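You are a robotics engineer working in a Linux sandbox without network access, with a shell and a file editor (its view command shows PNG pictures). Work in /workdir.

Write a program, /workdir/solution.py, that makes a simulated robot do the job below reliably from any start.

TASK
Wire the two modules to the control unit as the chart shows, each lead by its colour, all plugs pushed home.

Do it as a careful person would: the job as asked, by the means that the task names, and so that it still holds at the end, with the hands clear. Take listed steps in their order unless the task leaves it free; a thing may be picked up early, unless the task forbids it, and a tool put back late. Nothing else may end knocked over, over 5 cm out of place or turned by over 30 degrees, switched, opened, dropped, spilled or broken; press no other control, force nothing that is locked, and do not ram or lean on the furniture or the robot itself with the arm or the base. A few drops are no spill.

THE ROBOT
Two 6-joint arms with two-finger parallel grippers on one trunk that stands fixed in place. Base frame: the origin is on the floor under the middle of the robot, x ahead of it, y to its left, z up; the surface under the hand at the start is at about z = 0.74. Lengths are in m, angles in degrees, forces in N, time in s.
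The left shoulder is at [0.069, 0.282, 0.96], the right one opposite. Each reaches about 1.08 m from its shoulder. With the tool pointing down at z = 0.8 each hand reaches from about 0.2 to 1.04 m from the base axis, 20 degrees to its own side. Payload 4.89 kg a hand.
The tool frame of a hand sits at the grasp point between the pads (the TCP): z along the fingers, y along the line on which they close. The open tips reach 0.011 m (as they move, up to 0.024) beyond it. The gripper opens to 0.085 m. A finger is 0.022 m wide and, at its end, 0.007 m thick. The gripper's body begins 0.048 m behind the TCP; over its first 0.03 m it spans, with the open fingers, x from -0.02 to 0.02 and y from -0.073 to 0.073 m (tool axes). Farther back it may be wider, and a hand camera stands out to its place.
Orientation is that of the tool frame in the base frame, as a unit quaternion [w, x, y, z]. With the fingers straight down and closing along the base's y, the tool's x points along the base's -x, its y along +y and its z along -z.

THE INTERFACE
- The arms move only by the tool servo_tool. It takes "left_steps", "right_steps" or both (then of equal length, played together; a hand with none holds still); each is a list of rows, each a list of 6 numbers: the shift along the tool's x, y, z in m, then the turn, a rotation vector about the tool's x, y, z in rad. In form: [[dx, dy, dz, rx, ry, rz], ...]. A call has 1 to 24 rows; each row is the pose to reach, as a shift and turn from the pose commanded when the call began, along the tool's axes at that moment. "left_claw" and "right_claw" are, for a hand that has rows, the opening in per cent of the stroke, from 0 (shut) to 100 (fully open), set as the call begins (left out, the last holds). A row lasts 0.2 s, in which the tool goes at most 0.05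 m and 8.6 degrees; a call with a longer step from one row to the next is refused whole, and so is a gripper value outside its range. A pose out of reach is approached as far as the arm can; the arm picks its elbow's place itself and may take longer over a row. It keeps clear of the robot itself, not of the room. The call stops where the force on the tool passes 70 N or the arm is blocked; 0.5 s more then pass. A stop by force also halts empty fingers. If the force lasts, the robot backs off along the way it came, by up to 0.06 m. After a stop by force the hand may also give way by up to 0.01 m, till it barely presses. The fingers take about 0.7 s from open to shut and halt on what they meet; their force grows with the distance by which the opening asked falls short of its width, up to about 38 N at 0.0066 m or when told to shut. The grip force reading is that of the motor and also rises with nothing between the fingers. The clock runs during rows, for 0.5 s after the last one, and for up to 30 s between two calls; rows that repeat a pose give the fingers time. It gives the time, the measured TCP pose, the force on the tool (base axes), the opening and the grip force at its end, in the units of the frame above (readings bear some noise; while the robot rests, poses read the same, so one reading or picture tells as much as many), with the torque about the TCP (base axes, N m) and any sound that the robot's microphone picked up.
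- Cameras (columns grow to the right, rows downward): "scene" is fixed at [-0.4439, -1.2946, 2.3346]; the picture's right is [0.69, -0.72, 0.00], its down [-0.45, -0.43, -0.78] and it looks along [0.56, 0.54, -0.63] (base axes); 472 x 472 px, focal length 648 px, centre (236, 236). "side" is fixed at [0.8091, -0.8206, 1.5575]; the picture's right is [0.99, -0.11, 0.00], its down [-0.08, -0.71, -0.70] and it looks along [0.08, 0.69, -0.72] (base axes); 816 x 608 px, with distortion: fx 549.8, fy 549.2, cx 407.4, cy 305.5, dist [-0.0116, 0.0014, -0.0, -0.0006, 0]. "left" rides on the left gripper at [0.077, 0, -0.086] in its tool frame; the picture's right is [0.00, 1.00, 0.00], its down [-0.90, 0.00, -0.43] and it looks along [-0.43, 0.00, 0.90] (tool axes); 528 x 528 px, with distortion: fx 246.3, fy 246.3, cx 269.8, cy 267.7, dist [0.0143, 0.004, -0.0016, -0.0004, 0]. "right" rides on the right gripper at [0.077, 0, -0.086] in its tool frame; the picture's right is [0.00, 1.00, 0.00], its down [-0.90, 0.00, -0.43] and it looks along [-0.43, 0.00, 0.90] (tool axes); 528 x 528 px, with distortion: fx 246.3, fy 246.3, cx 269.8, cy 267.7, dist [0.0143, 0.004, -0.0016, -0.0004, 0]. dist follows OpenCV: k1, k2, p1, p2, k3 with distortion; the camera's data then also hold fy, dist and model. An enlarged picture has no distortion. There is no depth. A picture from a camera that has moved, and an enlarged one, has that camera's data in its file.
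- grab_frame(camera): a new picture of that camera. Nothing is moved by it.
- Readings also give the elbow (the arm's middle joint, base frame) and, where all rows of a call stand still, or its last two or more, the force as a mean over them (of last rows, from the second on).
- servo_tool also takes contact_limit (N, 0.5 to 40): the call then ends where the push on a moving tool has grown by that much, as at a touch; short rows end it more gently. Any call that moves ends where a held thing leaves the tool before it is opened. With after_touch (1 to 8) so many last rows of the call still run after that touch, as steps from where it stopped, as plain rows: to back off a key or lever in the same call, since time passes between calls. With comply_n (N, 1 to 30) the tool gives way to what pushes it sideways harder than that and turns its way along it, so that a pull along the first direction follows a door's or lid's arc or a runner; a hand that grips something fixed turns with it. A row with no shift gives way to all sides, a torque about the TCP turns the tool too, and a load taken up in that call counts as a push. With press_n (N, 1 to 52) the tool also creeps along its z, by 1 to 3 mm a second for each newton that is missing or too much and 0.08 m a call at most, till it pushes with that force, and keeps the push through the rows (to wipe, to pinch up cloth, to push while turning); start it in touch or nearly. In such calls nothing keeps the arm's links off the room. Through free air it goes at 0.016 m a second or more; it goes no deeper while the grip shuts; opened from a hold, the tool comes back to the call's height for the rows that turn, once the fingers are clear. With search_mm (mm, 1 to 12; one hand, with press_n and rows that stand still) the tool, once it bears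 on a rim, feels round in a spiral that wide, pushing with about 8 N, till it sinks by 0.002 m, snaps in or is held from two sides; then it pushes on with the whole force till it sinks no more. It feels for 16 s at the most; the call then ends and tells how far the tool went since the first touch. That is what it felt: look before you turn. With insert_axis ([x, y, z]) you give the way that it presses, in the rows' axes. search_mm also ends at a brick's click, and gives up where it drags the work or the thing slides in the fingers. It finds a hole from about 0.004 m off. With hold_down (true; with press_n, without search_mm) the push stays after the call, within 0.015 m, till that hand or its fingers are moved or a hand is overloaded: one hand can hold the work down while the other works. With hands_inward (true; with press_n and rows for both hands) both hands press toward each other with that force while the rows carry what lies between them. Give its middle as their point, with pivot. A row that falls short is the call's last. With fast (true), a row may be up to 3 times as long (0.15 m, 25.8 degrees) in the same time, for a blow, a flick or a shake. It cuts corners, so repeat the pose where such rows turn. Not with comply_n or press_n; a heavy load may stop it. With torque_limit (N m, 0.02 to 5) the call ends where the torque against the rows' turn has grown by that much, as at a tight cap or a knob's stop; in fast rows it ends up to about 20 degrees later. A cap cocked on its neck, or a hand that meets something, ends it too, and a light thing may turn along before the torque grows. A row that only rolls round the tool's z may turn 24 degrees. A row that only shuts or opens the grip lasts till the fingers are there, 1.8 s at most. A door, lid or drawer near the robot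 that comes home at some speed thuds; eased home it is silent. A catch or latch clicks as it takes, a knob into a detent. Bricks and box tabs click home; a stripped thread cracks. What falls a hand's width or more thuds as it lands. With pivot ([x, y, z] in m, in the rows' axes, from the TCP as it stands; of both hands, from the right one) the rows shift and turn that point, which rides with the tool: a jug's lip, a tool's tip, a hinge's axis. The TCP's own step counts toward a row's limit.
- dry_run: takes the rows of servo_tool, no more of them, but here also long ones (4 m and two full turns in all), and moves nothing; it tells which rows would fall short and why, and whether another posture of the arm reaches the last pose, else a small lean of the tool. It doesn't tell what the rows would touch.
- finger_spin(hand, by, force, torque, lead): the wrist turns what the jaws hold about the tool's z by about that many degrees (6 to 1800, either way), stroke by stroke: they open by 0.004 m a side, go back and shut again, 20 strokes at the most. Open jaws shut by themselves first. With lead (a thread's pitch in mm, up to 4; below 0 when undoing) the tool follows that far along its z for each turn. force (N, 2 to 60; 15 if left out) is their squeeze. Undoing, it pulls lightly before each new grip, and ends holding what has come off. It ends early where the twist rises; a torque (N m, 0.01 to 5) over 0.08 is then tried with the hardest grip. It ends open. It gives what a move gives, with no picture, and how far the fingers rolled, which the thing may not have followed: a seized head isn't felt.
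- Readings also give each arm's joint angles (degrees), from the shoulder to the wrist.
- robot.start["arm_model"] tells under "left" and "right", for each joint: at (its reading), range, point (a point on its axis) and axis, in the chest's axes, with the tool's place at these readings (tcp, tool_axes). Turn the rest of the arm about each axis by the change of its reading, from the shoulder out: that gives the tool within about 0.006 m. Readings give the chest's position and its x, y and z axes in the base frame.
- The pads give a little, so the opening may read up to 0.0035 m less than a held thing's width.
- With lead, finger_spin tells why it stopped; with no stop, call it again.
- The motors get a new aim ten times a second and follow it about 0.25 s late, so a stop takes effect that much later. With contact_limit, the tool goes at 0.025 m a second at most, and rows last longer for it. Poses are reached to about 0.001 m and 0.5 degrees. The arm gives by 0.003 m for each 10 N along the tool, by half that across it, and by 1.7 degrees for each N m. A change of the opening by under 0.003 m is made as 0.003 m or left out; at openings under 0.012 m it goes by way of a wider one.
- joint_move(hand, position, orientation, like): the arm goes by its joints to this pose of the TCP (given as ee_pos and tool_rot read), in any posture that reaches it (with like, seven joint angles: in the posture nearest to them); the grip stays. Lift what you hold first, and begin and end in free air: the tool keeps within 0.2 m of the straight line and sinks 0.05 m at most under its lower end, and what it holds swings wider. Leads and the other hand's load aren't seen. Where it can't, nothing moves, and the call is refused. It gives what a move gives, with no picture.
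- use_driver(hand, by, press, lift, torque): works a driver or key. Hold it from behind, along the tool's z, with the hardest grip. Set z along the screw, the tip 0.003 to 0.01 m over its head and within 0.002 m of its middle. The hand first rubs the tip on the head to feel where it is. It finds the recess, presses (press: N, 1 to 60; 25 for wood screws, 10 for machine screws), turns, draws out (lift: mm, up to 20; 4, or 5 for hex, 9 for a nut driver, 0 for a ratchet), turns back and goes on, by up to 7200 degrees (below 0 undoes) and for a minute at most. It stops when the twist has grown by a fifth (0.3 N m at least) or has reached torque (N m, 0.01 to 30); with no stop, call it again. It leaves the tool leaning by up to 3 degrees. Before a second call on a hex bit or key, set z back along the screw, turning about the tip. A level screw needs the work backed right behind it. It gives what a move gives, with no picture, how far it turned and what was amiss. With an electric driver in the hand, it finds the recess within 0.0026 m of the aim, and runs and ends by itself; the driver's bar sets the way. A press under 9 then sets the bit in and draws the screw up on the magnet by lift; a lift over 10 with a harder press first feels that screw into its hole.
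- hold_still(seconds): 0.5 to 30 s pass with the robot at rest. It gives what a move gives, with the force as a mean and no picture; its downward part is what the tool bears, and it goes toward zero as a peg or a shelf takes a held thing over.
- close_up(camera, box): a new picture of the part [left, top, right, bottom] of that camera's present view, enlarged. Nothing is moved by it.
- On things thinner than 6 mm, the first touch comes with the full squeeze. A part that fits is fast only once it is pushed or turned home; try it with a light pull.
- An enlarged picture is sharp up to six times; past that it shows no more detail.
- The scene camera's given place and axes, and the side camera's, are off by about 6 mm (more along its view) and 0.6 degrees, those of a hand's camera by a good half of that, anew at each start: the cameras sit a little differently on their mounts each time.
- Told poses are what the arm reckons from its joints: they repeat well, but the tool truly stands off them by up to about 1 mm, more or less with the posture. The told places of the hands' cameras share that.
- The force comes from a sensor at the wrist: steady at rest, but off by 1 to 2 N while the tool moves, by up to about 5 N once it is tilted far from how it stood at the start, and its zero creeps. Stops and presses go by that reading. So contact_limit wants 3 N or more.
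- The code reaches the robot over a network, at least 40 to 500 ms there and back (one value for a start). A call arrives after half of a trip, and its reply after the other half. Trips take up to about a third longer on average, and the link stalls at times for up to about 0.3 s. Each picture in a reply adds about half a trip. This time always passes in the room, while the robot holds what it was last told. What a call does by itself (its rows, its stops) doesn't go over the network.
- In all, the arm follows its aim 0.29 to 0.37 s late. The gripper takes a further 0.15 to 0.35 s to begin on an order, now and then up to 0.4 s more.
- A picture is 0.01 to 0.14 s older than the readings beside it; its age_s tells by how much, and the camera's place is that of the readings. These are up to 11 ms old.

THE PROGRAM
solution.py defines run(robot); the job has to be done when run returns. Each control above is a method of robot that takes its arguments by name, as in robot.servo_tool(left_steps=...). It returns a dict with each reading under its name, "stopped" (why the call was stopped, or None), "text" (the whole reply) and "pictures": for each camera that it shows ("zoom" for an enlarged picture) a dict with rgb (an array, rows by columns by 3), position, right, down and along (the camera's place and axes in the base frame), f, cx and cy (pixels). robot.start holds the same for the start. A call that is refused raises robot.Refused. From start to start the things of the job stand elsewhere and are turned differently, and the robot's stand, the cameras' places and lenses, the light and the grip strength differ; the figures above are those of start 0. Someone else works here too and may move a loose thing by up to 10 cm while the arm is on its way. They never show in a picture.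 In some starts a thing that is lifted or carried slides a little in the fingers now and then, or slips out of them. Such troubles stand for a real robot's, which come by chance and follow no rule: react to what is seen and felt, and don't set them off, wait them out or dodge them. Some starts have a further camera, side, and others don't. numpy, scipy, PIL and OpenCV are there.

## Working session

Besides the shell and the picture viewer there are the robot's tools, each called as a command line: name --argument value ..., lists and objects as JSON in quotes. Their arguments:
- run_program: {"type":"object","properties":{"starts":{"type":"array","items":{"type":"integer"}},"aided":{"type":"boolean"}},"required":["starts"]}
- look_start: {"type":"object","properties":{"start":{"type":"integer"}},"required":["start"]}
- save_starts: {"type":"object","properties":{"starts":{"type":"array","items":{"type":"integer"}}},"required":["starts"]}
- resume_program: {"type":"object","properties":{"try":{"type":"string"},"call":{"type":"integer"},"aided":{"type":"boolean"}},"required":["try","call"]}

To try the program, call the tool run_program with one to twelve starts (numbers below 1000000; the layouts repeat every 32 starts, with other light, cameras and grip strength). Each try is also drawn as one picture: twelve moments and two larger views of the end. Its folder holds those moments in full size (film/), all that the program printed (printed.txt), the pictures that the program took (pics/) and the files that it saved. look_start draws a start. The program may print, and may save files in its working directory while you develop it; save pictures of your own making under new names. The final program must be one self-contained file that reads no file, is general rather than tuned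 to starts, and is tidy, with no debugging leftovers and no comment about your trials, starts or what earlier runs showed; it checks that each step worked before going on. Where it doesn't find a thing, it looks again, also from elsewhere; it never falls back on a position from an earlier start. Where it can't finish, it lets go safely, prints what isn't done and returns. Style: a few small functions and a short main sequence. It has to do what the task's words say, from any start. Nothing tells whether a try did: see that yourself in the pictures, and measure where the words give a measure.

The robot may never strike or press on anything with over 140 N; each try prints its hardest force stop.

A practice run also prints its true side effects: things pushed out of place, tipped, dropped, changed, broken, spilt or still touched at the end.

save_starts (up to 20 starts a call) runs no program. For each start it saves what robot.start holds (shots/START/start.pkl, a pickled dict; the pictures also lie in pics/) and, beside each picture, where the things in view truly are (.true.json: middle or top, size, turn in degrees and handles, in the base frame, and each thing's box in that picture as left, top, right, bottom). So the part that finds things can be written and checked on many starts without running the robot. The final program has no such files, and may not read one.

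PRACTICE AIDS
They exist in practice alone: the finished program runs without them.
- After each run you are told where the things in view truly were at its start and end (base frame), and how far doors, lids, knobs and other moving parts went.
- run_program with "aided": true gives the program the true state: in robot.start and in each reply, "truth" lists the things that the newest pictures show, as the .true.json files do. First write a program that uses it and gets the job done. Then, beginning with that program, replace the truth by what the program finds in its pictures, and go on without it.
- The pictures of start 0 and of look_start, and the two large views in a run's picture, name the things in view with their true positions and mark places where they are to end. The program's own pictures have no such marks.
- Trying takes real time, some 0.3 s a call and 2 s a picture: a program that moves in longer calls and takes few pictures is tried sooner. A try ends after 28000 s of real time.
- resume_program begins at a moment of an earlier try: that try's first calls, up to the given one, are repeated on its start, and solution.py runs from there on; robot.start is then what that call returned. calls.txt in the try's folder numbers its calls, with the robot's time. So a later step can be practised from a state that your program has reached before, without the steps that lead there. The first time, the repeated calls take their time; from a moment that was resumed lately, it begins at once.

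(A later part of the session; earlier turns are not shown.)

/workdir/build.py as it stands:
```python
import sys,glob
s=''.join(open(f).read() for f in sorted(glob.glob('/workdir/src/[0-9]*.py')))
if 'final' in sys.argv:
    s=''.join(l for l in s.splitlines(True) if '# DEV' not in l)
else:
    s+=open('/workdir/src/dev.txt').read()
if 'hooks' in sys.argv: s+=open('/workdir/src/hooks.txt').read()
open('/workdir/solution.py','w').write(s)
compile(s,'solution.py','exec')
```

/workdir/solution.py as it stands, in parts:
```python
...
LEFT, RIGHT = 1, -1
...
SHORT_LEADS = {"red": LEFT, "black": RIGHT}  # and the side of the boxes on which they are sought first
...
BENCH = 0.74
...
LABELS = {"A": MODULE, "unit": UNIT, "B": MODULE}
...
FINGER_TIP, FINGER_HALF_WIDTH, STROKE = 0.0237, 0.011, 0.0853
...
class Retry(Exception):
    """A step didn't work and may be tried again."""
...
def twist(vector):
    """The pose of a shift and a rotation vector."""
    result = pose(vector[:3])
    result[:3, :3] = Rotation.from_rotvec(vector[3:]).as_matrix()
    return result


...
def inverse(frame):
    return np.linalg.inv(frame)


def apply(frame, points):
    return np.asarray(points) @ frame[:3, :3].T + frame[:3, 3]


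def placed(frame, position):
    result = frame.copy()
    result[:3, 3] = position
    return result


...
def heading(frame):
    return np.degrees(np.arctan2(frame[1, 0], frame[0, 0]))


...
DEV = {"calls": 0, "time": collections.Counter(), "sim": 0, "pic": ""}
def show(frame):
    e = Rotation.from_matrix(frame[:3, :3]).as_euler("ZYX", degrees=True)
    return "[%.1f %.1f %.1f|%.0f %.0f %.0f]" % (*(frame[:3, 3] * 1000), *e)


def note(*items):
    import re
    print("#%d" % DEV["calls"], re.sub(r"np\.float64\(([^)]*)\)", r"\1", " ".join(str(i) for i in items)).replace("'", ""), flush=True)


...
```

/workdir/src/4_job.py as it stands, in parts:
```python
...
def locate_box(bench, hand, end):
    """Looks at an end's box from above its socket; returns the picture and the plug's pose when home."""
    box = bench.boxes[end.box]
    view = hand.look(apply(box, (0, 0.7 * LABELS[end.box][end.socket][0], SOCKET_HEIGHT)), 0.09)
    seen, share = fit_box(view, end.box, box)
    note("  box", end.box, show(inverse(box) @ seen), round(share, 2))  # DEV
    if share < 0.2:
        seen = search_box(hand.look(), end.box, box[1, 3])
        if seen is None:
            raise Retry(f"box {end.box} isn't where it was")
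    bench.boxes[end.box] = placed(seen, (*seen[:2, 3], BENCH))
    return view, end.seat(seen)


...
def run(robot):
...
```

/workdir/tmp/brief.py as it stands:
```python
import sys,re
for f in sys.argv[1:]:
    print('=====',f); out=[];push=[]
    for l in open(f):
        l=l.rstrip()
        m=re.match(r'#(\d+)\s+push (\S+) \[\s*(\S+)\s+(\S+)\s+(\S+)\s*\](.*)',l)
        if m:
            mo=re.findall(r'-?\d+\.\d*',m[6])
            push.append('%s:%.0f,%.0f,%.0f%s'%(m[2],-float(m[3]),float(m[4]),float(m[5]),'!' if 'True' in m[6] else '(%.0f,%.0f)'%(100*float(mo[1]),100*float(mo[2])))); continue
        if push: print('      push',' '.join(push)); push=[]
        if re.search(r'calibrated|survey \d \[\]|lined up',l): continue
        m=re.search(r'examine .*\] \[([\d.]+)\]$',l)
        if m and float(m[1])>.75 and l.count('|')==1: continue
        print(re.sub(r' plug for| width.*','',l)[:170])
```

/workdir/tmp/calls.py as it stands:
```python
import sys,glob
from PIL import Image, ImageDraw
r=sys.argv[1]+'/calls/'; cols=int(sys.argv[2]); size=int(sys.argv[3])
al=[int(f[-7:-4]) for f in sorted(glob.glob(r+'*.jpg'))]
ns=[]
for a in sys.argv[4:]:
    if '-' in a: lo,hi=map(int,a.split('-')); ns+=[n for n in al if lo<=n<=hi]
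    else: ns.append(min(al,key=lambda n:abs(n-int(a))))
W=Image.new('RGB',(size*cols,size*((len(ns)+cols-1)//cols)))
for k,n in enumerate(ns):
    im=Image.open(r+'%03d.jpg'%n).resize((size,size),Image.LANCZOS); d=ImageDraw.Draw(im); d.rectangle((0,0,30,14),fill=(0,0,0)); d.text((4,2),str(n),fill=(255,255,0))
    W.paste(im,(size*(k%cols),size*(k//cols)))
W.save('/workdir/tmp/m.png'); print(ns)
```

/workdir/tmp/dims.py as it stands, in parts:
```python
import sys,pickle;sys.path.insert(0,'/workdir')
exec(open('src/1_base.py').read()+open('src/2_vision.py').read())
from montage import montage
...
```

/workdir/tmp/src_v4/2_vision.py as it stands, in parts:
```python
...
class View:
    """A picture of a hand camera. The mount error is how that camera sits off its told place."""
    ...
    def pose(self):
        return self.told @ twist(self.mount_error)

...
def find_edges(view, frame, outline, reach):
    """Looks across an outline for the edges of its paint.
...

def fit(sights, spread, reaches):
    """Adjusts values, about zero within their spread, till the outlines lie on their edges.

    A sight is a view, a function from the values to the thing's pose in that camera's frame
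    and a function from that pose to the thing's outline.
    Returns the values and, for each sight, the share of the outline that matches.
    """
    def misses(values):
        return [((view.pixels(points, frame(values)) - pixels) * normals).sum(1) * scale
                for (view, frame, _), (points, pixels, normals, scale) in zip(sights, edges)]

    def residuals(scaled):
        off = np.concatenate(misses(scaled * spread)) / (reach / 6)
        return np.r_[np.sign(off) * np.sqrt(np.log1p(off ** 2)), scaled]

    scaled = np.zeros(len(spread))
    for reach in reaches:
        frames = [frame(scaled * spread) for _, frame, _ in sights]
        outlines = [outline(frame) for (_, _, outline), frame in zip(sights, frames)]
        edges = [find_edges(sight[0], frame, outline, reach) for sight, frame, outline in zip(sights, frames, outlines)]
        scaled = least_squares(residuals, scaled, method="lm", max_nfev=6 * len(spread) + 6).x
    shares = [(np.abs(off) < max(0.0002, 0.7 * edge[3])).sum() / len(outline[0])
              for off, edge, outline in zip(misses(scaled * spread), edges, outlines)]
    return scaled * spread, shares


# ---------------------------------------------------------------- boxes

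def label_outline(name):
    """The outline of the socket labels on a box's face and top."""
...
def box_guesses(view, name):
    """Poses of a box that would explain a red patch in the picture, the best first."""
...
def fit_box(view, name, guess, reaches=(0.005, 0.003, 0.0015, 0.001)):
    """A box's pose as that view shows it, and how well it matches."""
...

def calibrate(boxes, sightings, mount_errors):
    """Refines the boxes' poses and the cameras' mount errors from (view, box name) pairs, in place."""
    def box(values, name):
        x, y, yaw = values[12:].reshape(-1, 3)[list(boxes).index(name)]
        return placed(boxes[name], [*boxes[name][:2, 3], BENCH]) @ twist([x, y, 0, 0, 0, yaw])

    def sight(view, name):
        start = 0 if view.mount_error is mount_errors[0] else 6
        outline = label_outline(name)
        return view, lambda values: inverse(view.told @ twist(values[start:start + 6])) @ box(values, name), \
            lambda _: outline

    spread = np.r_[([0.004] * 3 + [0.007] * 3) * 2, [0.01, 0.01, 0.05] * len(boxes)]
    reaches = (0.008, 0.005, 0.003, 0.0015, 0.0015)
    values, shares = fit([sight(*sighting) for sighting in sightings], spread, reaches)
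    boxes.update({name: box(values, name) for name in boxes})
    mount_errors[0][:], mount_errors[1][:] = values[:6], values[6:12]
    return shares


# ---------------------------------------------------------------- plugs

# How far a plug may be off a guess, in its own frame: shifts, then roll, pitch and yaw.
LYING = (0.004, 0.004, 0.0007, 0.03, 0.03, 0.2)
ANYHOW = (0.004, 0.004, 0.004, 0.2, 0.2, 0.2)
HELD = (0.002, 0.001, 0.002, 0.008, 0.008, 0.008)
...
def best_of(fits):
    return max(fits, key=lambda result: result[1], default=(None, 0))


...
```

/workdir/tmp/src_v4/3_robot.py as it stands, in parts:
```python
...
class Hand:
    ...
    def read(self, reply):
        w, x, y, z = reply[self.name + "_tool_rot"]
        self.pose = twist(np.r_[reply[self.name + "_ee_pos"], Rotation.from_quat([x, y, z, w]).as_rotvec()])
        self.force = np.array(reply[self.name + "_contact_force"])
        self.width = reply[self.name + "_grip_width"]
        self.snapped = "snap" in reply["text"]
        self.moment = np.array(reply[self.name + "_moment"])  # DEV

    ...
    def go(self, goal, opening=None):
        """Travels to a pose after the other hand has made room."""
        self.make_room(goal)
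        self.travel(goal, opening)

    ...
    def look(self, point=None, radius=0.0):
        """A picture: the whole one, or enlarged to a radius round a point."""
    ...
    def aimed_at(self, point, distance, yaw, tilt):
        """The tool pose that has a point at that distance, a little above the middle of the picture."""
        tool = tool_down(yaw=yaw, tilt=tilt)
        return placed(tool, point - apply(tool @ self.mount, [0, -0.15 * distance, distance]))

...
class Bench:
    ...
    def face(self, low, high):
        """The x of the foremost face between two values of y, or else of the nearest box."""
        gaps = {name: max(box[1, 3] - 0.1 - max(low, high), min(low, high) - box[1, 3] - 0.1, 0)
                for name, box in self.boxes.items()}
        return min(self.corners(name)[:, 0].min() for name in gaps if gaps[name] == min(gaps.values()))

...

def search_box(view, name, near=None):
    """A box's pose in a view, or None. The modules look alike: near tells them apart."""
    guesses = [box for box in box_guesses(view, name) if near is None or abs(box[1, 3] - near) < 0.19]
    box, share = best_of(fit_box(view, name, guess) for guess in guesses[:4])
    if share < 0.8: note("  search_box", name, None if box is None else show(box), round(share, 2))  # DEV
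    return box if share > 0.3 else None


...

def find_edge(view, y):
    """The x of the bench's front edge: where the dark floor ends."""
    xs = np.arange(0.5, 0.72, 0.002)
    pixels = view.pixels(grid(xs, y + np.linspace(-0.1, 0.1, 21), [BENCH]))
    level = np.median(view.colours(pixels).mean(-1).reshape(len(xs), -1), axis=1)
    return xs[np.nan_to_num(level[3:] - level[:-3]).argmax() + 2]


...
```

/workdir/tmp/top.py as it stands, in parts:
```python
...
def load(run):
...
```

View /workdir/tmp/m.png

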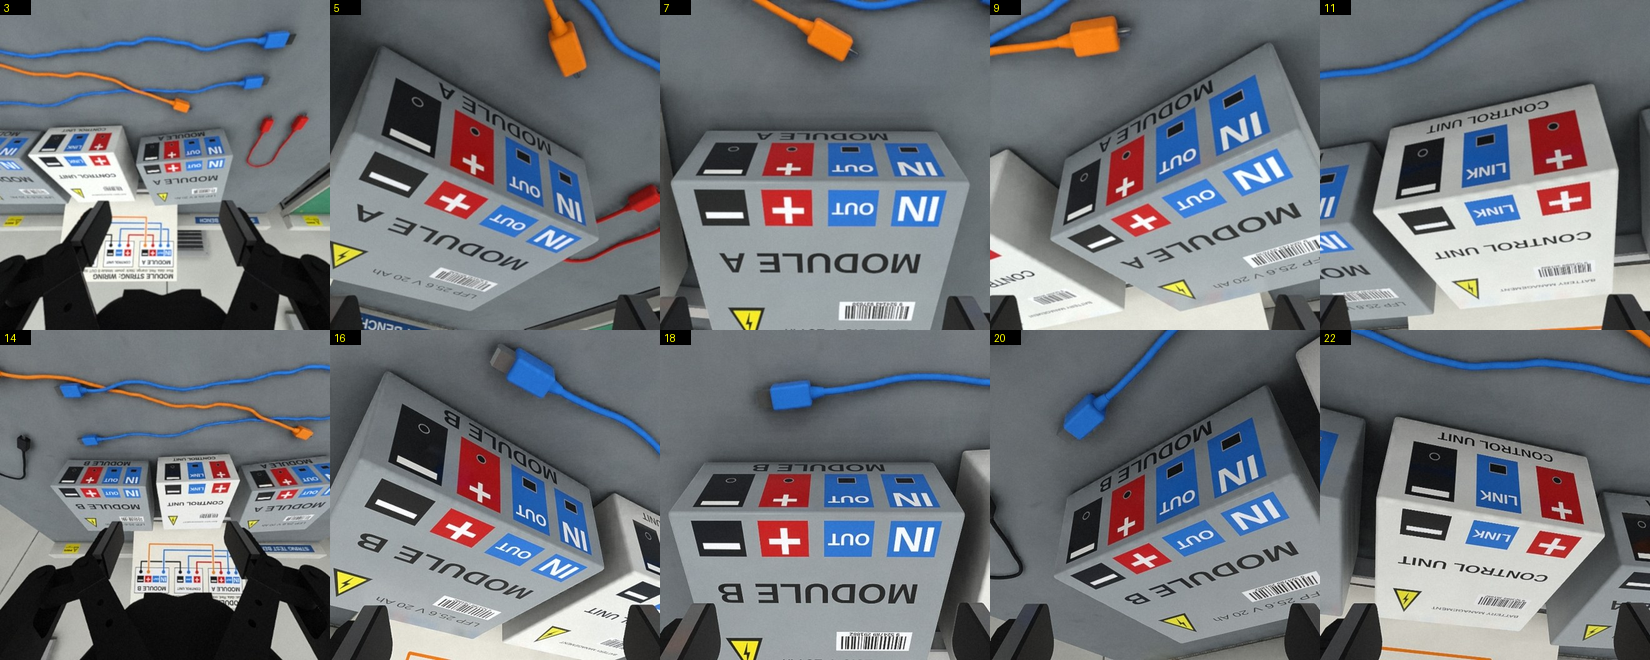

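```bash
cd /workdir; python3 - <<'E'
p='src/2_vision.py'; s=open(p).read()
a=s.index('def calibrate('); b=s.index('# ---------------------------------------------------------------- plugs')
s=s[:a]+'''def calibrate(boxes, sightings, mount_errors):
    """Refines the boxes' poses and the cameras' mount errors, in place; tells how well each sighting matches.

    A sighting is a view, a box's name and the pose that this view alone gives for it.
    """
    def box(values, name):
        x, y, yaw = values[12:].reshape(-1, 3)[list(boxes).index(name)]
        return placed(boxes[name], [*boxes[name][:2, 3], BENCH]) @ twist([x, y, 0, 0, 0, yaw])

    def sight(view, name):
        start = 0 if view.mount_error is mount_errors[0] else 6
        outline = label_outline(name)
        return view, lambda values: inverse(view.told @ twist(values[start:start + 6])) @ box(values, name), \\
            lambda _: outline

    sights = [sight(view, name) for view, name, _ in sightings]
    spread = np.r_[([0.004] * 3 + [0.007] * 3) * 2, [0.01, 0.01, 0.05] * len(boxes)]
    starts = [inverse(view.pose) @ seen for view, _, seen in sightings]
    values, shares = fit(sights, spread, (0.003, 0.003, 0.0015, 0.0015), starts)
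    boxes.update({name: box(values, name) for name in boxes})
    mount_errors[0][:], mount_errors[1][:] = values[:6], values[6:12]
    return shares


'''+s[b:]
old=s[s.index('def fit(sights'):s.index('# ---------------------------------------------------------------- boxes')]
new='''def fit(sights, spread, reaches, starts=None):
    """Adjusts values, about zero within their spread, till the outlines lie on their edges.

    A sight is a view, a function from the values to the thing's pose in that camera's frame
    and a function from that pose to the thing's outline. Starts are poses at which the edges are sought first.
    Returns the values and, for each sight, the share of the outline that matches.
    """
    def misses(values):
        return [((view.pixels(points, frame(values)) - pixels) * normals).sum(1) * scale
                for (view, frame, _), (points, pixels, normals, scale) in zip(sights, edges)]

    def residuals(scaled):
        off = np.concatenate(misses(scaled * spread)) / (reach / 6)
        return np.r_[off if starts else np.sign(off) * np.sqrt(np.log1p(off ** 2)), scaled]

    scaled = np.zeros(len(spread))
    for reach in reaches:
        frames = starts or [frame(scaled * spread) for _, frame, _ in sights]
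        outlines = [outline(frame) for (_, _, outline), frame in zip(sights, frames)]
        edges = [find_edges(sight[0], frame, outline, reach) for sight, frame, outline in zip(sights, frames, outlines)]
        scaled, starts = least_squares(residuals, scaled, method="lm", max_nfev=6 * len(spread) + 6).x, None
    shares = [(np.abs(off) < max(0.0002, 0.7 * edge[3])).sum() / len(outline[0])
              for off, edge, outline in zip(misses(scaled * spread), edges, outlines)]
    return scaled * spread, shares


'''
s=s.replace(old,new); open(p,'w').write(s)

p='src/3_robot.py'; s=open(p).read()
a=s.index('def search_box('); b=s.index('def find_edge(')
s=s[:a]+'''def search_box(boxes, view, name):
    """A box's pose in a view, or None. It has to stand in a row with the known boxes, as the modules look alike."""
    def in_row(box):
        return all(0.17 < (known[1, 3] - box[1, 3]) / (row.index(name) - row.index(other)) < 0.43
                   for other, known in boxes.items() if other != name)

    row = list(LABELS)
    box, share = best_of(fit_box(view, name, guess) for guess in list(filter(in_row, box_guesses(view, name)))[:4])
    if share < 0.8: note("  search_box", name, None if box is None else show(box), round(share, 2))  # DEV
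    return box if share > 0.35 else None


def find_boxes(bench):
    """Finds the three boxes, then looks at them from several sides to calibrate the cameras."""
    boxes, sightings = bench.boxes, []
    boxes.clear()
    for side, module in ((LEFT, "A"), (RIGHT, "B")):
        hand = bench.hands[side]
        for x, y in product((0.85, 0.75, 0.95), (0.12, 0.25, 0.0)):
            hand.go(hand.aimed_at((x, side * y, BENCH + 0.06), 0.33, 0, 25), STROKE)
            view = hand.look()
            if "unit" not in boxes and (box := search_box(boxes, view, "unit")) is not None:
                boxes["unit"] = box
            if "unit" in boxes and (box := search_box(boxes, view, module)) is not None:
                boxes[module] = box
                break
        else:
            raise Retry(f"module {module} or the control unit wasn't found")
        for name, yaw, tilt in ((module, 35, 30), (module, 0, 10), (module, -35, 30), ("unit", -15 * side, 30)):
            middle = apply(boxes[name], (0, 0, 0.065))
            hand.go(hand.aimed_at(middle, 0.26, heading(boxes[name]) + yaw, tilt))
            view = hand.look(middle, 0.12)
            if (box := search_box(boxes, view, name)) is not None:
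                boxes[name] = box
                sightings.append((view, name, box))
    shares = calibrate(boxes, sightings, [hand.mount_error for hand in bench.hands.values()])
    note("calibrated", np.round(shares, 2), {n: show(b) for n, b in bench.boxes.items()}, [np.round(h.mount_error * 1000, 1) for h in bench.hands.values()])  # DEV
    if sum(share > 0.5 for share in shares) < 7:
        raise Retry("the views of the boxes don't agree")
    for end in bench.ends:
        x, y = (0.03, 0.44 * SHORT_LEADS[end.colour]) if end.colour in SHORT_LEADS else (-0.12, 0.29 * end.side)
        end.pose = pose((bench.face(-1, 1) + x, bench.middle + y, BENCH))


'''+s[b:]
open(p,'w').write(s)
p='src/4_job.py'; s=open(p).read()
s=s.replace("search_box(hand.look(), end.box, box[1, 3])","search_box(bench.boxes, hand.look(), end.box)")
open(p,'w').write(s)
E
python3 build.py; cat > tmp/cal.py <<'E'
import sys,json,glob,re;sys.path.insert(0,'/workdir')
import solution
from solution import *
from PIL import Image
from multiprocessing import Pool
solution.note=lambda *a: NOTES.append(' '.join(map(str,a)))
NOTES=[]
def one(run):
    NOTES.clear()
    log=open(run+'/log.txt').read()
    pics=sorted([p for p in glob.glob(run+'/pics/*.png') if '/000_' not in p],key=lambda p:int(p.split('/')[-1].split('_')[0]))[:10]
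    errs=[np.zeros(6),np.zeros(6)]; boxes={}; sightings=[]
    def view(f,k):
        d=json.load(open(f[:-4]+'.json')); d['rgb']=np.array(Image.open(f).convert('RGB')); return View(d,errs[k])
    t=time.time()
    for k,module in enumerate('AB'):
        v=view(pics[5*k],k)
        if k==0: boxes['unit']=search_box(boxes,v,'unit')
        boxes[module]=search_box(boxes,v,module)
        for j,name in enumerate([module]*3+['unit']):
            v=view(pics[5*k+1+j],k); b=search_box(boxes,v,name)
            if b is not None: boxes[name]=b; sightings.append((v,name,b))
    sh=calibrate(boxes,sightings,errs)
    old=[np.array(eval(x)) for x in re.findall(r'array\((\[[^\]]*\])\)',log)[:2]]
    return '%s %s err %s | %s  dmax %.1f %s'%(run[5:],np.round(sh,2),np.round(errs[0]*1000).astype(int),np.round(errs[1]*1000).astype(int),np.abs(np.array(errs)*1000-old)[:,:3].max(),[n[-5:] for n in NOTES])
if __name__=='__main__':
    for l in Pool(8).map(one,sys.argv[1:]): print(l)
E
nproc; time python3 tmp/cal.py runs/014_start* runs/012_start* runs/011_start*
```

```text
2
014_start35 [1.   0.98 1.   0.99 1.   0.98 1.   0.95] err [ 0 -2 -6 -5 -2  3] | [ 2  2  1 -1  3 -4]  dmax 0.0 []
014_start65 [1.   0.98 1.   0.98 1.   0.98 0.92 0.93] err [ 6  5 -2  1  0  1] | [ 1  1 -3  2 -1  2]  dmax 0.0 []
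014_start67 [1.   1.   1.   0.92 0.95 0.96 1.   1.  ] err [ 1  0 -3  2  4  1] | [ 0  1 -6 -4 -2  3]  dmax 0.0 []
014_start68 [1.   0.67 0.93 0.55 1.   0.99 1.   0.98] err [ 3  0 -4 -2 -5  3] | [-3  1 -8  1  4 -4]  dmax 0.0 []
014_start69 [1.   0.97 1.   1.   1.   0.99 1.   0.88] err [ 2  0 -3  2  2  4] | [ 3 -4 -4  0 -3  1]  dmax 0.0 []
014_start70 [1.   0.99 1.   1.   0.98 0.98 0.97 0.72] err [-2  3 -4  1  2 -1] | [ 1  2  1 -2 -9 -3]  dmax 0.0 []
014_start72 [1.   1.   0.97 1.   1.   0.99 0.96 1.  ] err [-2  3 -5 -2  2  3] | [ 2 -4 -7 -1 -7  7]  dmax 0.0 []
014_start73 [1.   0.96 1.   0.23 1.   0.98 1.   1.  ] err [ 0  3 -4 -8 -5  5] | [-1  1  1  4  3 -5]  dmax 0.0 []
014_start74 [1.   0.98 1.   1.   1.   0.98 1.   1.  ] err [ 3 -4 -3  3 -3  1] | [ -3   1 -15  -1  -7   4]  dmax 17.0 []
014_start75 [1.   1.   1.   1.   1.   0.99 1.   1.  ] err [ 2  0 -2 -2  3  3] | [2 1 0 2 3 5]  dmax 0.0 []
014_start76 [1.   0.4  1.   0.5  0.99 0.99 1.   1.  ] err [ 3  2 -7 -1 -9  5] | [-2  2 -3 -4 -5  1]  dmax 0.0 []
014_start79 [1.   0.98 1.   1.   1.   0.98 1.   0.49] err [-2  0 -5 -4  8 -7] | [ 1  1 -2  4 -2  3]  dmax 0.0 []
012_start32 [1.   1.   1.   1.   0.99 0.94 0.95 0.98] err [ 0 -1 -1  2 -4  6] | [ 1  4 -5 -4 -5 11]  dmax 0.0 []
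012_start34 [0.99 0.97 0.76 0.93 1.   0.99 1.   1.  ] err [-2 -2 -3  5 -3 -6] | [-1  2  2  6  6 -1]  dmax 0.0 []
012_start35 [1.   0.99 0.94 0.96 0.97 0.51 0.99 0.69] err [ 0 -2 -6 -5 -4  5] | [ 2  2  0 -2  2 -3]  dmax 0.0 []
012_start37 [1.   0.98 1.   1.   1.   1.   1.   1.  ] err [-4  0  1  0  2  0] | [-2  0  1 -2 -1 -4]  dmax 0.0 []
012_start38 [1.   1.   1.   1.   1.   0.99 1.   1.  ] err [-1  3  0  0 -1  4] | [ 2  0 -6 -3 -8  1]  dmax 0.0 []
012_start39 [1.   0.99 1.   0.99 0.98 0.98 1.   0.74] err [-2  1 -3  8 -4  0] | [-1  4  2  3  3  7]  dmax 0.0 []
012_start40 [0.98 0.99 0.99 1.   0.95 0.94 0.93 0.37] err [ 5  1  0  3 -5  6] | [ 1 -1 -4  2 -4  0]  dmax 0.0 []
012_start41 [1.   0.93 0.7  0.97 1.   0.99 0.94 1.  ] err [ 2  4 -5  5  5  5] | [-1  2 -3  1  6  6]  dmax 0.0 []
012_start43 [1.   1.   0.99 1.   0.99 0.99 1.   0.46] err [-1 -1 -2 12  4  2] | [ 0 -2 -4 10 -5  3]  dmax 0.0 [' 0.77', ' 0.79']
012_start44 [1.   0.97 1.   0.56 0.98 0.97 1.   0.98] err [  4  -2 -13  -1  -2  -3] | [ 1  3  4  0  4 -9]  dmax 0.0 []
012_start45 [1.   0.99 1.   1.   1.   0.99 1.   1.  ] err [ 2  2 -2  3  1 -5] | [ 2 -1 -3  1  7 -9]  dmax 0.0 []
012_start46 [0.99 0.97 1.   0.28 1.   0.98 1.   1.  ] err [  7   0  -3  -5 -11   7] | [-1 -1 -5  3 13 -6]  dmax 0.0 []
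011_start10 [0.99 1.   1.   0.91 1.   1.   0.53 0.99] err [-3  1 -2  1 -4  8] | [-3 -1 -2  4  5  3]  dmax 0.0 []
011_start11 [1.   0.97 1.   1.   1.   0.92 1.   1.  ] err [-1  3 -5  2  1 -7] | [ -2   0   1  -3  -2 -13]  dmax 0.0 []
011_start12 [1.   1.   1.   1.   1.   0.98 1.   1.  ] err [ 2 -2 -7  3 -1 -3] | [-5  0 -4 -3 -2  1]  dmax 0.0 []
011_start13 [1.   1.   1.   1.   1.   0.99 1.   0.49] err [ 6  0 -1  2 -3 -6] | [ 2 -1 -1  1  6  5]  dmax 0.0 []
011_start14 [1.   1.   1.   0.95 0.51 1.   1.   0.96] err [ 1  0  3  7 -6 -4] | [-2  2  3  3  0 -9]  dmax 0.0 []
011_start15 [1.   1.   1.   1.   1.   0.98 1.   0.45] err [ 2 -2  2 -2 -6  3] | [-3  1 -9 -9  4  0]  dmax 0.0 []
011_start33 [1.   0.99 1.   0.99 0.95 0.98 1.   0.89] err [ 0  2 -2 -4 -3  5] | [ 2  1 -7 -3 -2 -5]  dmax 0.0 []
011_start4 [1.   0.99 1.   1.   1.   0.98 1.   1.  ] err [-3  1 -5 -2 -2 -7] | [-2  0 -5  3 -1  2]  dmax 0.0 []
011_start6 [1.   0.97 0.97 0.95 1.   1.   1.   1.  ] err [-1  4  0  4  4 -2] | [ 0  2 -1  1 -2  2]  dmax 0.0 []
011_start7 [1.   0.69 1.   1.   1.   0.98 0.99 0.73] err [ 4  2 -5  0 -4  9] | [ 0  1  1 -3 -6  8]  dmax 0.0 []
011_start8 [1.   0.97 0.39 1.   1.   1.   1.   1.  ] err [ 4  2 -3 -1  0  2] | [ 1  2 -4 -4 -2 -7]  dmax 0.0 []
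011_start9 [1.   0.98 0.99 0.5  1.   0.72 1.   1.  ] err [-3  3 -3  1  2 -6] | [ 2 -2  5  0  0 -5]  dmax 0.0 []
real	1m42.703s
user	3m19.753s
sys	0m1.127s
```

```bash
cd /workdir; python3 - <<'E'
p='src/3_robot.py'; s=open(p).read()
s=s.replace("    if sum(share > 0.5 for share in shares) < 7:\n","    if sum(share > 0.15 for share in shares) < 7:\n")
s=s.replace('''        hand = bench.hands[side]
        for x, y in product((0.85''','''        hand = bench.hands[side]
        hand.mount_error[:] = 0
        for x, y in product((0.85''')
open(p,'w').write(s)
E
python3 tmp/brief.py runs/014_start79/log.txt | sed -n '/connect red unit + 0/,/take_first/p' | grep -v "connect black\|black" | cut -c1-170 | head -90
```

```text
#65 == connect red unit + 0
#66 make_ready red unit + [811.5 460.2 748.0|-148 0 0] turn 148
#72   gripped left 0.0168 off [-0.3 -0.8 -0.4|-0 0 0] [ 0.6 -0.8  0.8] yaw 180 tilt 15 tips 1.9
#72   lay red unit + [738.5 430.8 748.0|-80 0 0] cost 0.018
#85   gripped left 0.0168 off [0.4 0.2 0.3|-0 -0 -0] [ 0.7 -0.6  0.2] yaw 0 tilt 15 tips 1.0
#87   box unit [0.3 -0.6 0.9|0 0 0] 0.56
#90   hold [0.8 0.4 0.8|0 -0 -0] 0.72 true <0.6 0.1 -0.1 tilt 90>
      push 6.9:10,1,4(7,-3) 5.8:13,1,4(10,-2) 4.8:19,0,3(5,-4) 1.7:20,2,3(6,-3) -2.3:16,3,2!
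#102   box unit [2.2 1.3 1.1|-1 0 0] 0.7
#102   is_home red unit + [0.1 -0.2 -0.2|1 -0 -0] 0.95 true <0.1 -1.2 -0.3 tilt 89>
#102 == connect red A + 0
#105 make_ready red A + [682.9 303.7 748.0|95 0 0] turn 95
no hand can get at the red A +
#105 == connect red A + 1
#109 make_ready red A + [683.1 303.9 748.0|95 0 0] turn 95
no hand can get at the red A +
#109 == connect red A + 2
#111 make_ready red A + [683.0 303.6 748.0|95 0 0] turn 95
no hand can get at the red A +
#111 == connect red A + 3
#113 make_ready red A + [682.9 303.9 748.0|95 0 0] turn 95
no hand can get at the red A +
#123   gripped right 0.0172 off [-0.4 -0.0 0.9|0 0 0] [0.7 0.7 0.2] yaw 180 tilt 15 tips 0.7
#136   gripped right 0.0168 off [-0.6 -0.3 0.1|-0 -0 0] [ 0.5 -0.2 -0.3] yaw 0 tilt 15 tips 1.5
#139   box unit [-0.3 1.7 1.0|-0 0 0] 0.55
#142   hold [-0.8 -0.1 1.1|0 -0 -0] 0.64 true <-0.8 -1.4 -0.3 tilt 90>
      push 6.8:8,-1,3(7,3) 5.1:14,-2,3(1,-0) 1.3:10,-2,1!
#151   box unit [0.1 -0.2 0.9|0 0 0] 0.67
#160   gripped right 0.016 off [-0.2 0.3 -0.5|0 -0 0] [ 1.2 -0.3  2.3] yaw 0 tilt 15 tips 7.5
#162   box B [0.2 0.8 0.6|0 0 0] 0.49
#165   hold [-1.0 1.1 -0.1|0 0 -1] 0.64 [3.8 0.6 -4.5|0 -8 -0] 0.81 true <-0.9 -0.9 -1.2 tilt 86>
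#167   hold [0.4 0.2 -0.1|0 -0 -0] 0.81 true <-4.4 -1.1 3.5 tilt 78>
      push 4.8:0,0,1(3,-1) 2.3:4,2,4(3,1) 1.9:12,1,5(5,1) 1.8:20,0,6(5,2) 1.7:26,-1,6(4,1) -0.6:29,-1,5(-6,-1) -0.7:41,-2,6(-14,-1) -0.8:46,-2,6(-12,-3)
#180   box B [0.5 -0.8 0.9|0 0 0] 0.56
#182   box B [0.1 -0.1 1.0|-0 0 0] 0.55
#184   box B [-0.0 0.7 0.8|-0 0 0] 0.5
#187   gripped right 0.016 off [0.4 -0.2 -0.6|0 0 -0] [ 1.  -0.8 -0.2] yaw 0 tilt 15 tips 36.9
      push 6.2:8,-0,1(4,1) 4.4:13,-1,2(11,3) 1.3:12,-2,2!
#195   box B [-0.2 -0.3 0.7|0 0 0] 0.56
#197   box B [0.0 -0.3 0.8|-0 0 0] 0.55
#197 == connect orange A - 0
#208   gripped left 0.0172 off [-0.3 -0.5 -0.3|-0 -0 -0] [-0.7  0.4  0.7] yaw 0 tilt 15 tips 7.3
#209    STOP left stopped in row 1 (left hand): the force on the tool passed i [3.3 0.  7.9]
#209    CAUGHT left [3.3 0.  7.9] 0 21
#213   box A [-0.5 0.9 0.8|0 0 0] 0.47
#216   hold [2.0 -1.3 -0.2|0 0 -0] 0.28 true <2.5 -2.4 -2.0 tilt 92>
the orange A - isn't seen in the fingers
#219    STOP left stopped in row 1 (left hand): the force on the tool changed  [ 1.  -0.8  1. ]
#222 == connect orange A - 1
#227   uncover orange A - -0.042
#229    STOP left stopped in row 5 (left hand): the force on the tool changed  [ 0.  -0.7  2.7]
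#231   pinched 0.0044 [-0.5 0.4 -4.8|0 -0 -0]
#236   examine orange A - [724.2 157.7 748.0|-5 0 0] [0.]
the orange A - isn't where it was
#236 == connect orange A - 2
#245   gripped left 0.0168 off [-0.2 0.4 -0.4|-0 -0 -0] [ 0.3 -1.3  0.6] yaw 0 tilt 15 tips 1.9
#247   box A [0.1 -0.2 0.9|-0 0 0] 0.46
#250   hold [1.2 0.5 0.9|-0 0 -0] 0.69 true <0.7 -0.1 0.2 tilt 89>
      push 5.4:5,2,1(-9,-4) 4.1:10,-0,2(-8,-1) 0.5:8,0,0!
#259   box A [0.0 0.2 0.7|0 0 0] 0.56
#259   is_home orange A - [-0.7 -0.0 1.1|0 1 -0] 0.95 true <-0.5 -0.8 1.1 tilt 88>
#259 == take_first_blue_lead blue A OUT 0
#457 == connect red unit + 0
#459   box unit [0.3 -1.3 0.9|0 0 0] 0.62
#459   is_home red unit + [-0.4 0.1 -0.3|-0 -1 0] 0.95 true <0.2 -0.1 -1.1 tilt 92>
#459 == connect blue unit LINK 0
#462   box unit [-0.2 1.2 0.9|-0 0 0] 0.77
#462   is_home blue unit LINK [-0.4 0.2 0.2|-0 0 -0] 0.97 true <-0.1 -0.8 -0.1 tilt 90>
#464   box unit [0.0 0.6 0.7|-0 0 0] 0.63
#464 == connect blue B IN 0
#466   box B [-0.4 -0.9 1.2|0 0 0] 0.53
#466   is_home blue B IN [-0.3 0.4 0.1|-1 0 0] 0.97 true <-0.1 -1.2 -0.4 tilt 90>
#466 == connect orange B + 0
#468   box B [0.4 0.6 0.9|0 0 0] 0.67
#468   is_home orange B + [-0.6 0.3 0.6|-1 0 -0] 0.97 true <-0.6 -0.7 -0.1 tilt 90>
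#470   box B [0.0 0.8 0.9|-0 0 0] 0.53
#472   box B [-0.3 -0.1 1.1|0 0 0] 0.52
#472 == park 0
#473 real time 20:48:24 2533 {servo_tool: 2304, grab_frame: 52, close_up: 119}
```

```bash
cd /workdir; sed -n '/^#197 == connect orange/,/^#236 == /p' runs/014_start79/log.txt | cut -c1-200; grep -n "^ *20[6-9]\|^ *21[0-1]" runs/014_start79/calls.txt | cut -c1-260; python3 tmp/calls.py runs/014_start79 4 400 105 158 165 167 200 203 206 213 216 227 236 243
```

```text
#197 == connect orange plug for A - 0
#202 survey 2 [] {red: [([686.9 308.2 747.4|97 3 -11], 0.76)], orange: [([700.1 246.9 748.0|99 -1 -6], 0.77)], blue: [([664.0 302.3 746.7|91 -0 2], 1.0), ([694.5 -172.1 747.1|69 0 1], 0.91), ([703.9 2
#204   examine orange plug for A - [699.8 244.9 748.5|98 -2 -0] [0.97]
#206   examine orange plug for A - [700.2 244.6 749.6|98 0 -0] [0.93]
#208   gripped left 0.0172 off [-0.3 -0.5 -0.3|-0 -0 -0] [-0.7  0.4  0.7] yaw 0 tilt 15 tips 7.3
#209    STOP left stopped in row 1 (left hand): the force on the tool passed i [3.3 0.  7.9]
#209    CAUGHT left [3.3 0.  7.9] 0 21
#213   box A [-0.5 0.9 0.8|0 0 0] 0.47
#216   hold [2.0 -1.3 -0.2|0 0 -0] 0.28 true <2.5 -2.4 -2.0 tilt 92> width 0.0176
the orange plug for A - isn't seen in the fingers
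#219    STOP left stopped in row 1 (left hand): the force on the tool changed  [ 1.  -0.8  1. ]
#222 == connect orange plug for A - 1
#225 survey 1 [] {red: [([810.1 142.7 748.7|-21 7 -4], 0.91)], orange: [([769.6 155.2 747.7|-5 4 0], 0.8), ([771.5 -282.5 747.9|99 -2 -1], 0.48)], blue: [([688.7 -169.5 747.5|-107 1 3], 0.91)]}
#227   examine orange plug for A - [769.0 153.5 749.0|-5 2 0] [0.78]
#227   cables {blue: np.int64(0), red: np.int64(117), orange: np.int64(0), black: np.int64(0)}
#227   uncover orange plug for A - -0.042
#229    STOP left stopped in row 5 (left hand): the force on the tool changed  [ 0.  -0.7  2.7]
#231   pinched 0.0044 [-0.5 0.4 -4.8|0 -0 -0]
#236   examine orange plug for A - [724.2 157.7 748.0|-5 0 0] [0.]
the orange plug for A - isn't where it was
#236 == connect orange plug for A - 2
206:206 390.1 s close_up
207:207 392.3 s servo_tool
208:208 394.2 s servo_tool
209:209 394.9 s servo_tool
210:210 395.8 s servo_tool
211:211 410.0 s servo_tool
[105, 158, 165, 167, 199, 202, 206, 213, 216, 227, 236, 243]
```

View /workdir/tmp/m.png

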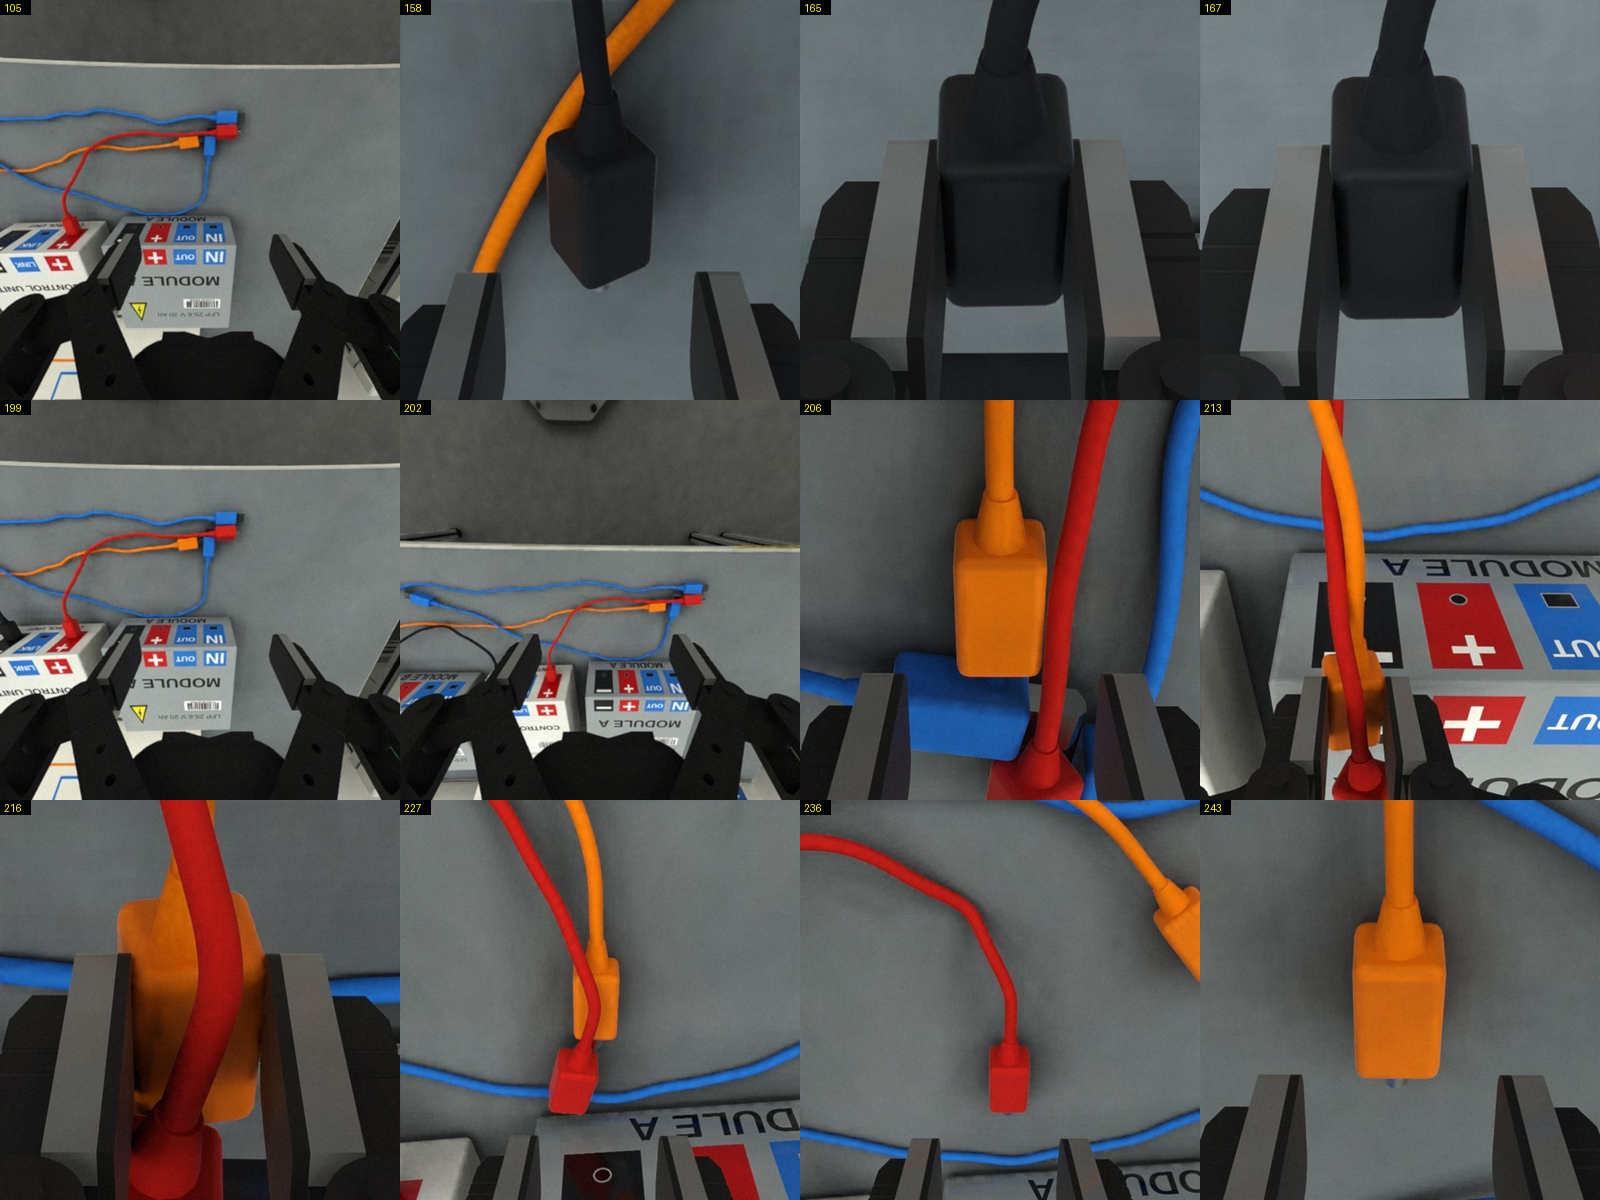

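```bash
cd /workdir; python3 tmp/brief.py runs/014_start70/log.txt | sed -n '/connect red A + 0/,/choose_outer_plug black/p' | cut -c1-170 | head -48; echo; grep -n -B6 -A1 "CAUGHT" runs/014_start73/log.txt | cut -c1-200 | head -60
```

```text
#121 == connect red A + 0
#126   examine red A + [757.2 203.9 748.7|62 1 -2] [0.32] [755.7 203.4 751.0|66 2 27] 0.68 <-0.2 -0.4 0.2 tilt 90>
#128   examine red A + [755.9 206.2 748.9|68 -1 -2] [0.15] [756.5 204.0 751.0|64 -0 30] 0.64 <-1.1 0.0 0.1 tilt 90>
#130   gripped left 0.0159 off [-0.1 -0.1 -1.0|-0 -0 -0] [-0.5  1.   0.6] yaw 0 tilt 15 tips 7.9
#132   box A [-0.0 0.3 0.8|0 0 0] 0.62
#135   hold [1.0 0.1 0.7|-0 -0 -0] 0.58 [5.4 0.6 -3.4|0 -8 -0] 0.75 true <-0.0 1.1 0.6 tilt 85>
#137   hold [-0.1 0.2 -0.0|0 0 0] 0.78 true <-4.8 0.2 4.5 tilt 77>
      push 4.5:0,0,0(-8,-1) 2.1:4,2,4(2,-4) 1.6:11,2,3(-9,-2) 1.2:19,2,4(-8,-2) 1.1:28,4,6(-6,-4) 1.2:34,4,6(-3,-4) -1.0:36,2,5(-21,-0) -4.3:37,1,4(-13,-3)
#150   box A [3.2 -1.2 1.1|1 0 0] 0.72
#150   is_home red A + [-8.0 0.0 -0.1|-0 0 0] 0.07 true <-6.6 -30.4 -33.3 tilt 84>
#152   box A [0.2 -0.4 1.1|-0 0 0] 0.65
#152   is_home red A + [-7.2 -0.0 -0.1|0 0 -0] 0.06 true <-6.8 -30.0 -33.3 tilt 84>
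#154   box A [-0.3 0.7 0.9|-0 0 0] 0.66
#154   is_home red A + [-7.0 0.0 -0.1|-0 0 0] 0.06 true <-6.5 -30.8 -33.1 tilt 84>
the red A + isn't in its socket
#154 == connect red A + 1
#157 make_ready red A + [826.3 156.2 748.1|27 6 0] turn 27
no hand can get at the red A +
#157 == connect red A + 2
#165   gripped left 0.0171 off [-0.3 -0.3 -0.2|-0 -0 -0] [-0.2  1.  -1.6] yaw 0 tilt 33 tips 1.8
#167   box A [-0.3 -0.7 0.8|0 0 0] 0.7
#170   hold [2.5 0.2 1.9|-0 0 0] 0.33 true <-0.4 0.3 1.0 tilt 84>
      push 6.2:6,0,1(12,4) 6.3:13,1,1(7,2) 6.0:24,2,2(10,3) 6.0:31,2,3(14,7) -1.7:20,1,5(-5,-3) -1.9:28,1,7(-7,-2) -6.0:25,0,3(-9,-1)
#184   box A [4.7 -0.8 1.0|1 0 0] 0.69
#184   is_home red A + [-2.4 -0.0 0.7|0 1 -0] 0.95 true <-3.0 0.1 0.8 tilt 88>
#187   gripped left 0.0171 off [0.3 -0.4 -0.3|-0 -0 0] [ 0.   0.8 -0.9] yaw 0 tilt 15 tips 36.8
      push 2.2:6,1,1(3,-2) 1.4:12,2,3!
#194   box A [-0.4 -0.1 1.1|-0 0 0] 0.7
#194   is_home red A + [-0.3 -0.1 0.5|0 2 -0] 0.97 true <-0.6 0.3 0.7 tilt 87>
#194 == choose_outer_plug black unit - 0
#428 == connect red A + 0
#431   box A [-0.1 0.2 1.0|-0 0 0] 0.65
#431   is_home red A + [-1.0 -0.7 0.4|2 0 -1] 0.97 true <-0.8 -0.6 -0.2 tilt 91>
#431 == connect orange A - 0
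#433   box A [-0.0 0.7 1.1|0 0 0] 0.5
#433   is_home orange A - [-1.1 0.1 1.2|0 0 0] 0.97 true <0.2 0.2 -0.3 tilt 91>
#433 == connect red unit + 0
#435   box unit [0.1 -1.1 1.1|0 0 0] 0.63
#435   is_home red unit + [-0.7 0.8 -0.4|-2 -1 0] 0.93 true <-0.5 1.3 -1.3 tilt 92>
#435 == connect blue unit LINK 0
#438   box unit [0.0 1.2 1.0|-0 0 0] 0.76
#438   is_home blue unit LINK [-0.7 0.2 0.2|0 -0 -0] 0.93 true <-0.0 -0.3 -0.2 tilt 91>
#438 == connect black unit - 0
#440   box unit [-0.1 0.5 0.7|-0 0 0] 0.62
#440   is_home black unit - [0.3 -0.8 -1.1|3 -0 -0] 0.57 true <-0.2 -1.2 0.1 tilt 90>
#440 == connect blue B IN 0
#442   box B [-0.4 -0.9 1.2|0 0 0] 0.53
#442   is_home blue B IN [-0.2 0.2 0.2|-0 1 0] 0.97 true <0.9 -0.0 -0.4 tilt 90>

171-#345   examine orange plug for B + [795.0 -171.5 748.6|-52 0 0] [0.85]
172-#345   cables {blue: np.int64(0), red: np.int64(0), orange: np.int64(0), black: np.int64(170)}
173-#345   uncover orange plug for B + 0.017
174-#347   examine orange plug for B + [794.9 -171.2 749.4|-52 1 -0] [0.83]
175-#349   gripped right 0.017 off [0.2 -0.3 0.9|0 0 0] [ 0.2  0.7 -0.1] yaw 0 tilt 15 tips 0.6
176-#350    STOP right stopped in row 8 (right hand): the force on the tool changed [ 0.   2.6 -4.6]
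177:#350    CAUGHT right [ 0.   2.6 -4.6] 6 15
178-#352    STOP right stopped in row 5 (right hand): the force on the tool changed [ 3.4  2.7 -4.3]
179:#352    CAUGHT right [ 3.4  2.7 -4.3] 4 28
180-the right hand was caught on its way
181-#355    STOP right stopped in row 2 (right hand): the force on the tool changed [5.  0.8 0.8]
182:#358    CAUGHT right [ 13.7   1.8 -13.1] 3 4
183-the right hand was caught on its way
184-#359 == connect orange plug for B + 1
185:#360    CAUGHT right [ 10.6  11.1 -24. ] 3 4
186-the right hand was caught on its way
--
194-#374   cables {blue: np.int64(0), red: np.int64(0), orange: np.int64(0), black: np.int64(189)}
195-#374   uncover orange plug for B + -0.042
196-#376    STOP right stopped in row 5 (right hand): the force on the tool changed [0.5 1.  1.4]
197-#378    STOP right stopped in row 3 (right hand): the held thing left the tool; [2.7 2.8 0.8]
198-#378   pinched 0.0063 [0.1 1.5 -5.4|-0 -0 -0]
199-#379    STOP right stopped in row 2 (right hand): the force on the tool changed [ 6.4 -1.6  1.7]
200:#379    CAUGHT right [ 6.4 -1.6  1.7] 1 3
201-the right hand was caught on its way
--
209-#396   examine orange plug for B + [725.7 -146.1 748.6|-51 2 0] [0.63]
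210-#396   cables {blue: np.int64(0), red: np.int64(0), orange: np.int64(0), black: np.int64(182)}
211-#396   uncover orange plug for B + -0.042
212-#398    STOP right stopped in row 4 (right hand): the force on the tool changed [0.5 0.5 1.9]
213-#400   pinched 0.0067 [0.5 1.4 -5.3|0 0 -1]
214-#401    STOP right stopped in row 1 (right hand): the force on the tool changed [ 5.2 -0.4  1.2]
215:#401    CAUGHT right [ 5.2 -0.4  1.2] 0 3
216-the right hand was caught on its way
```

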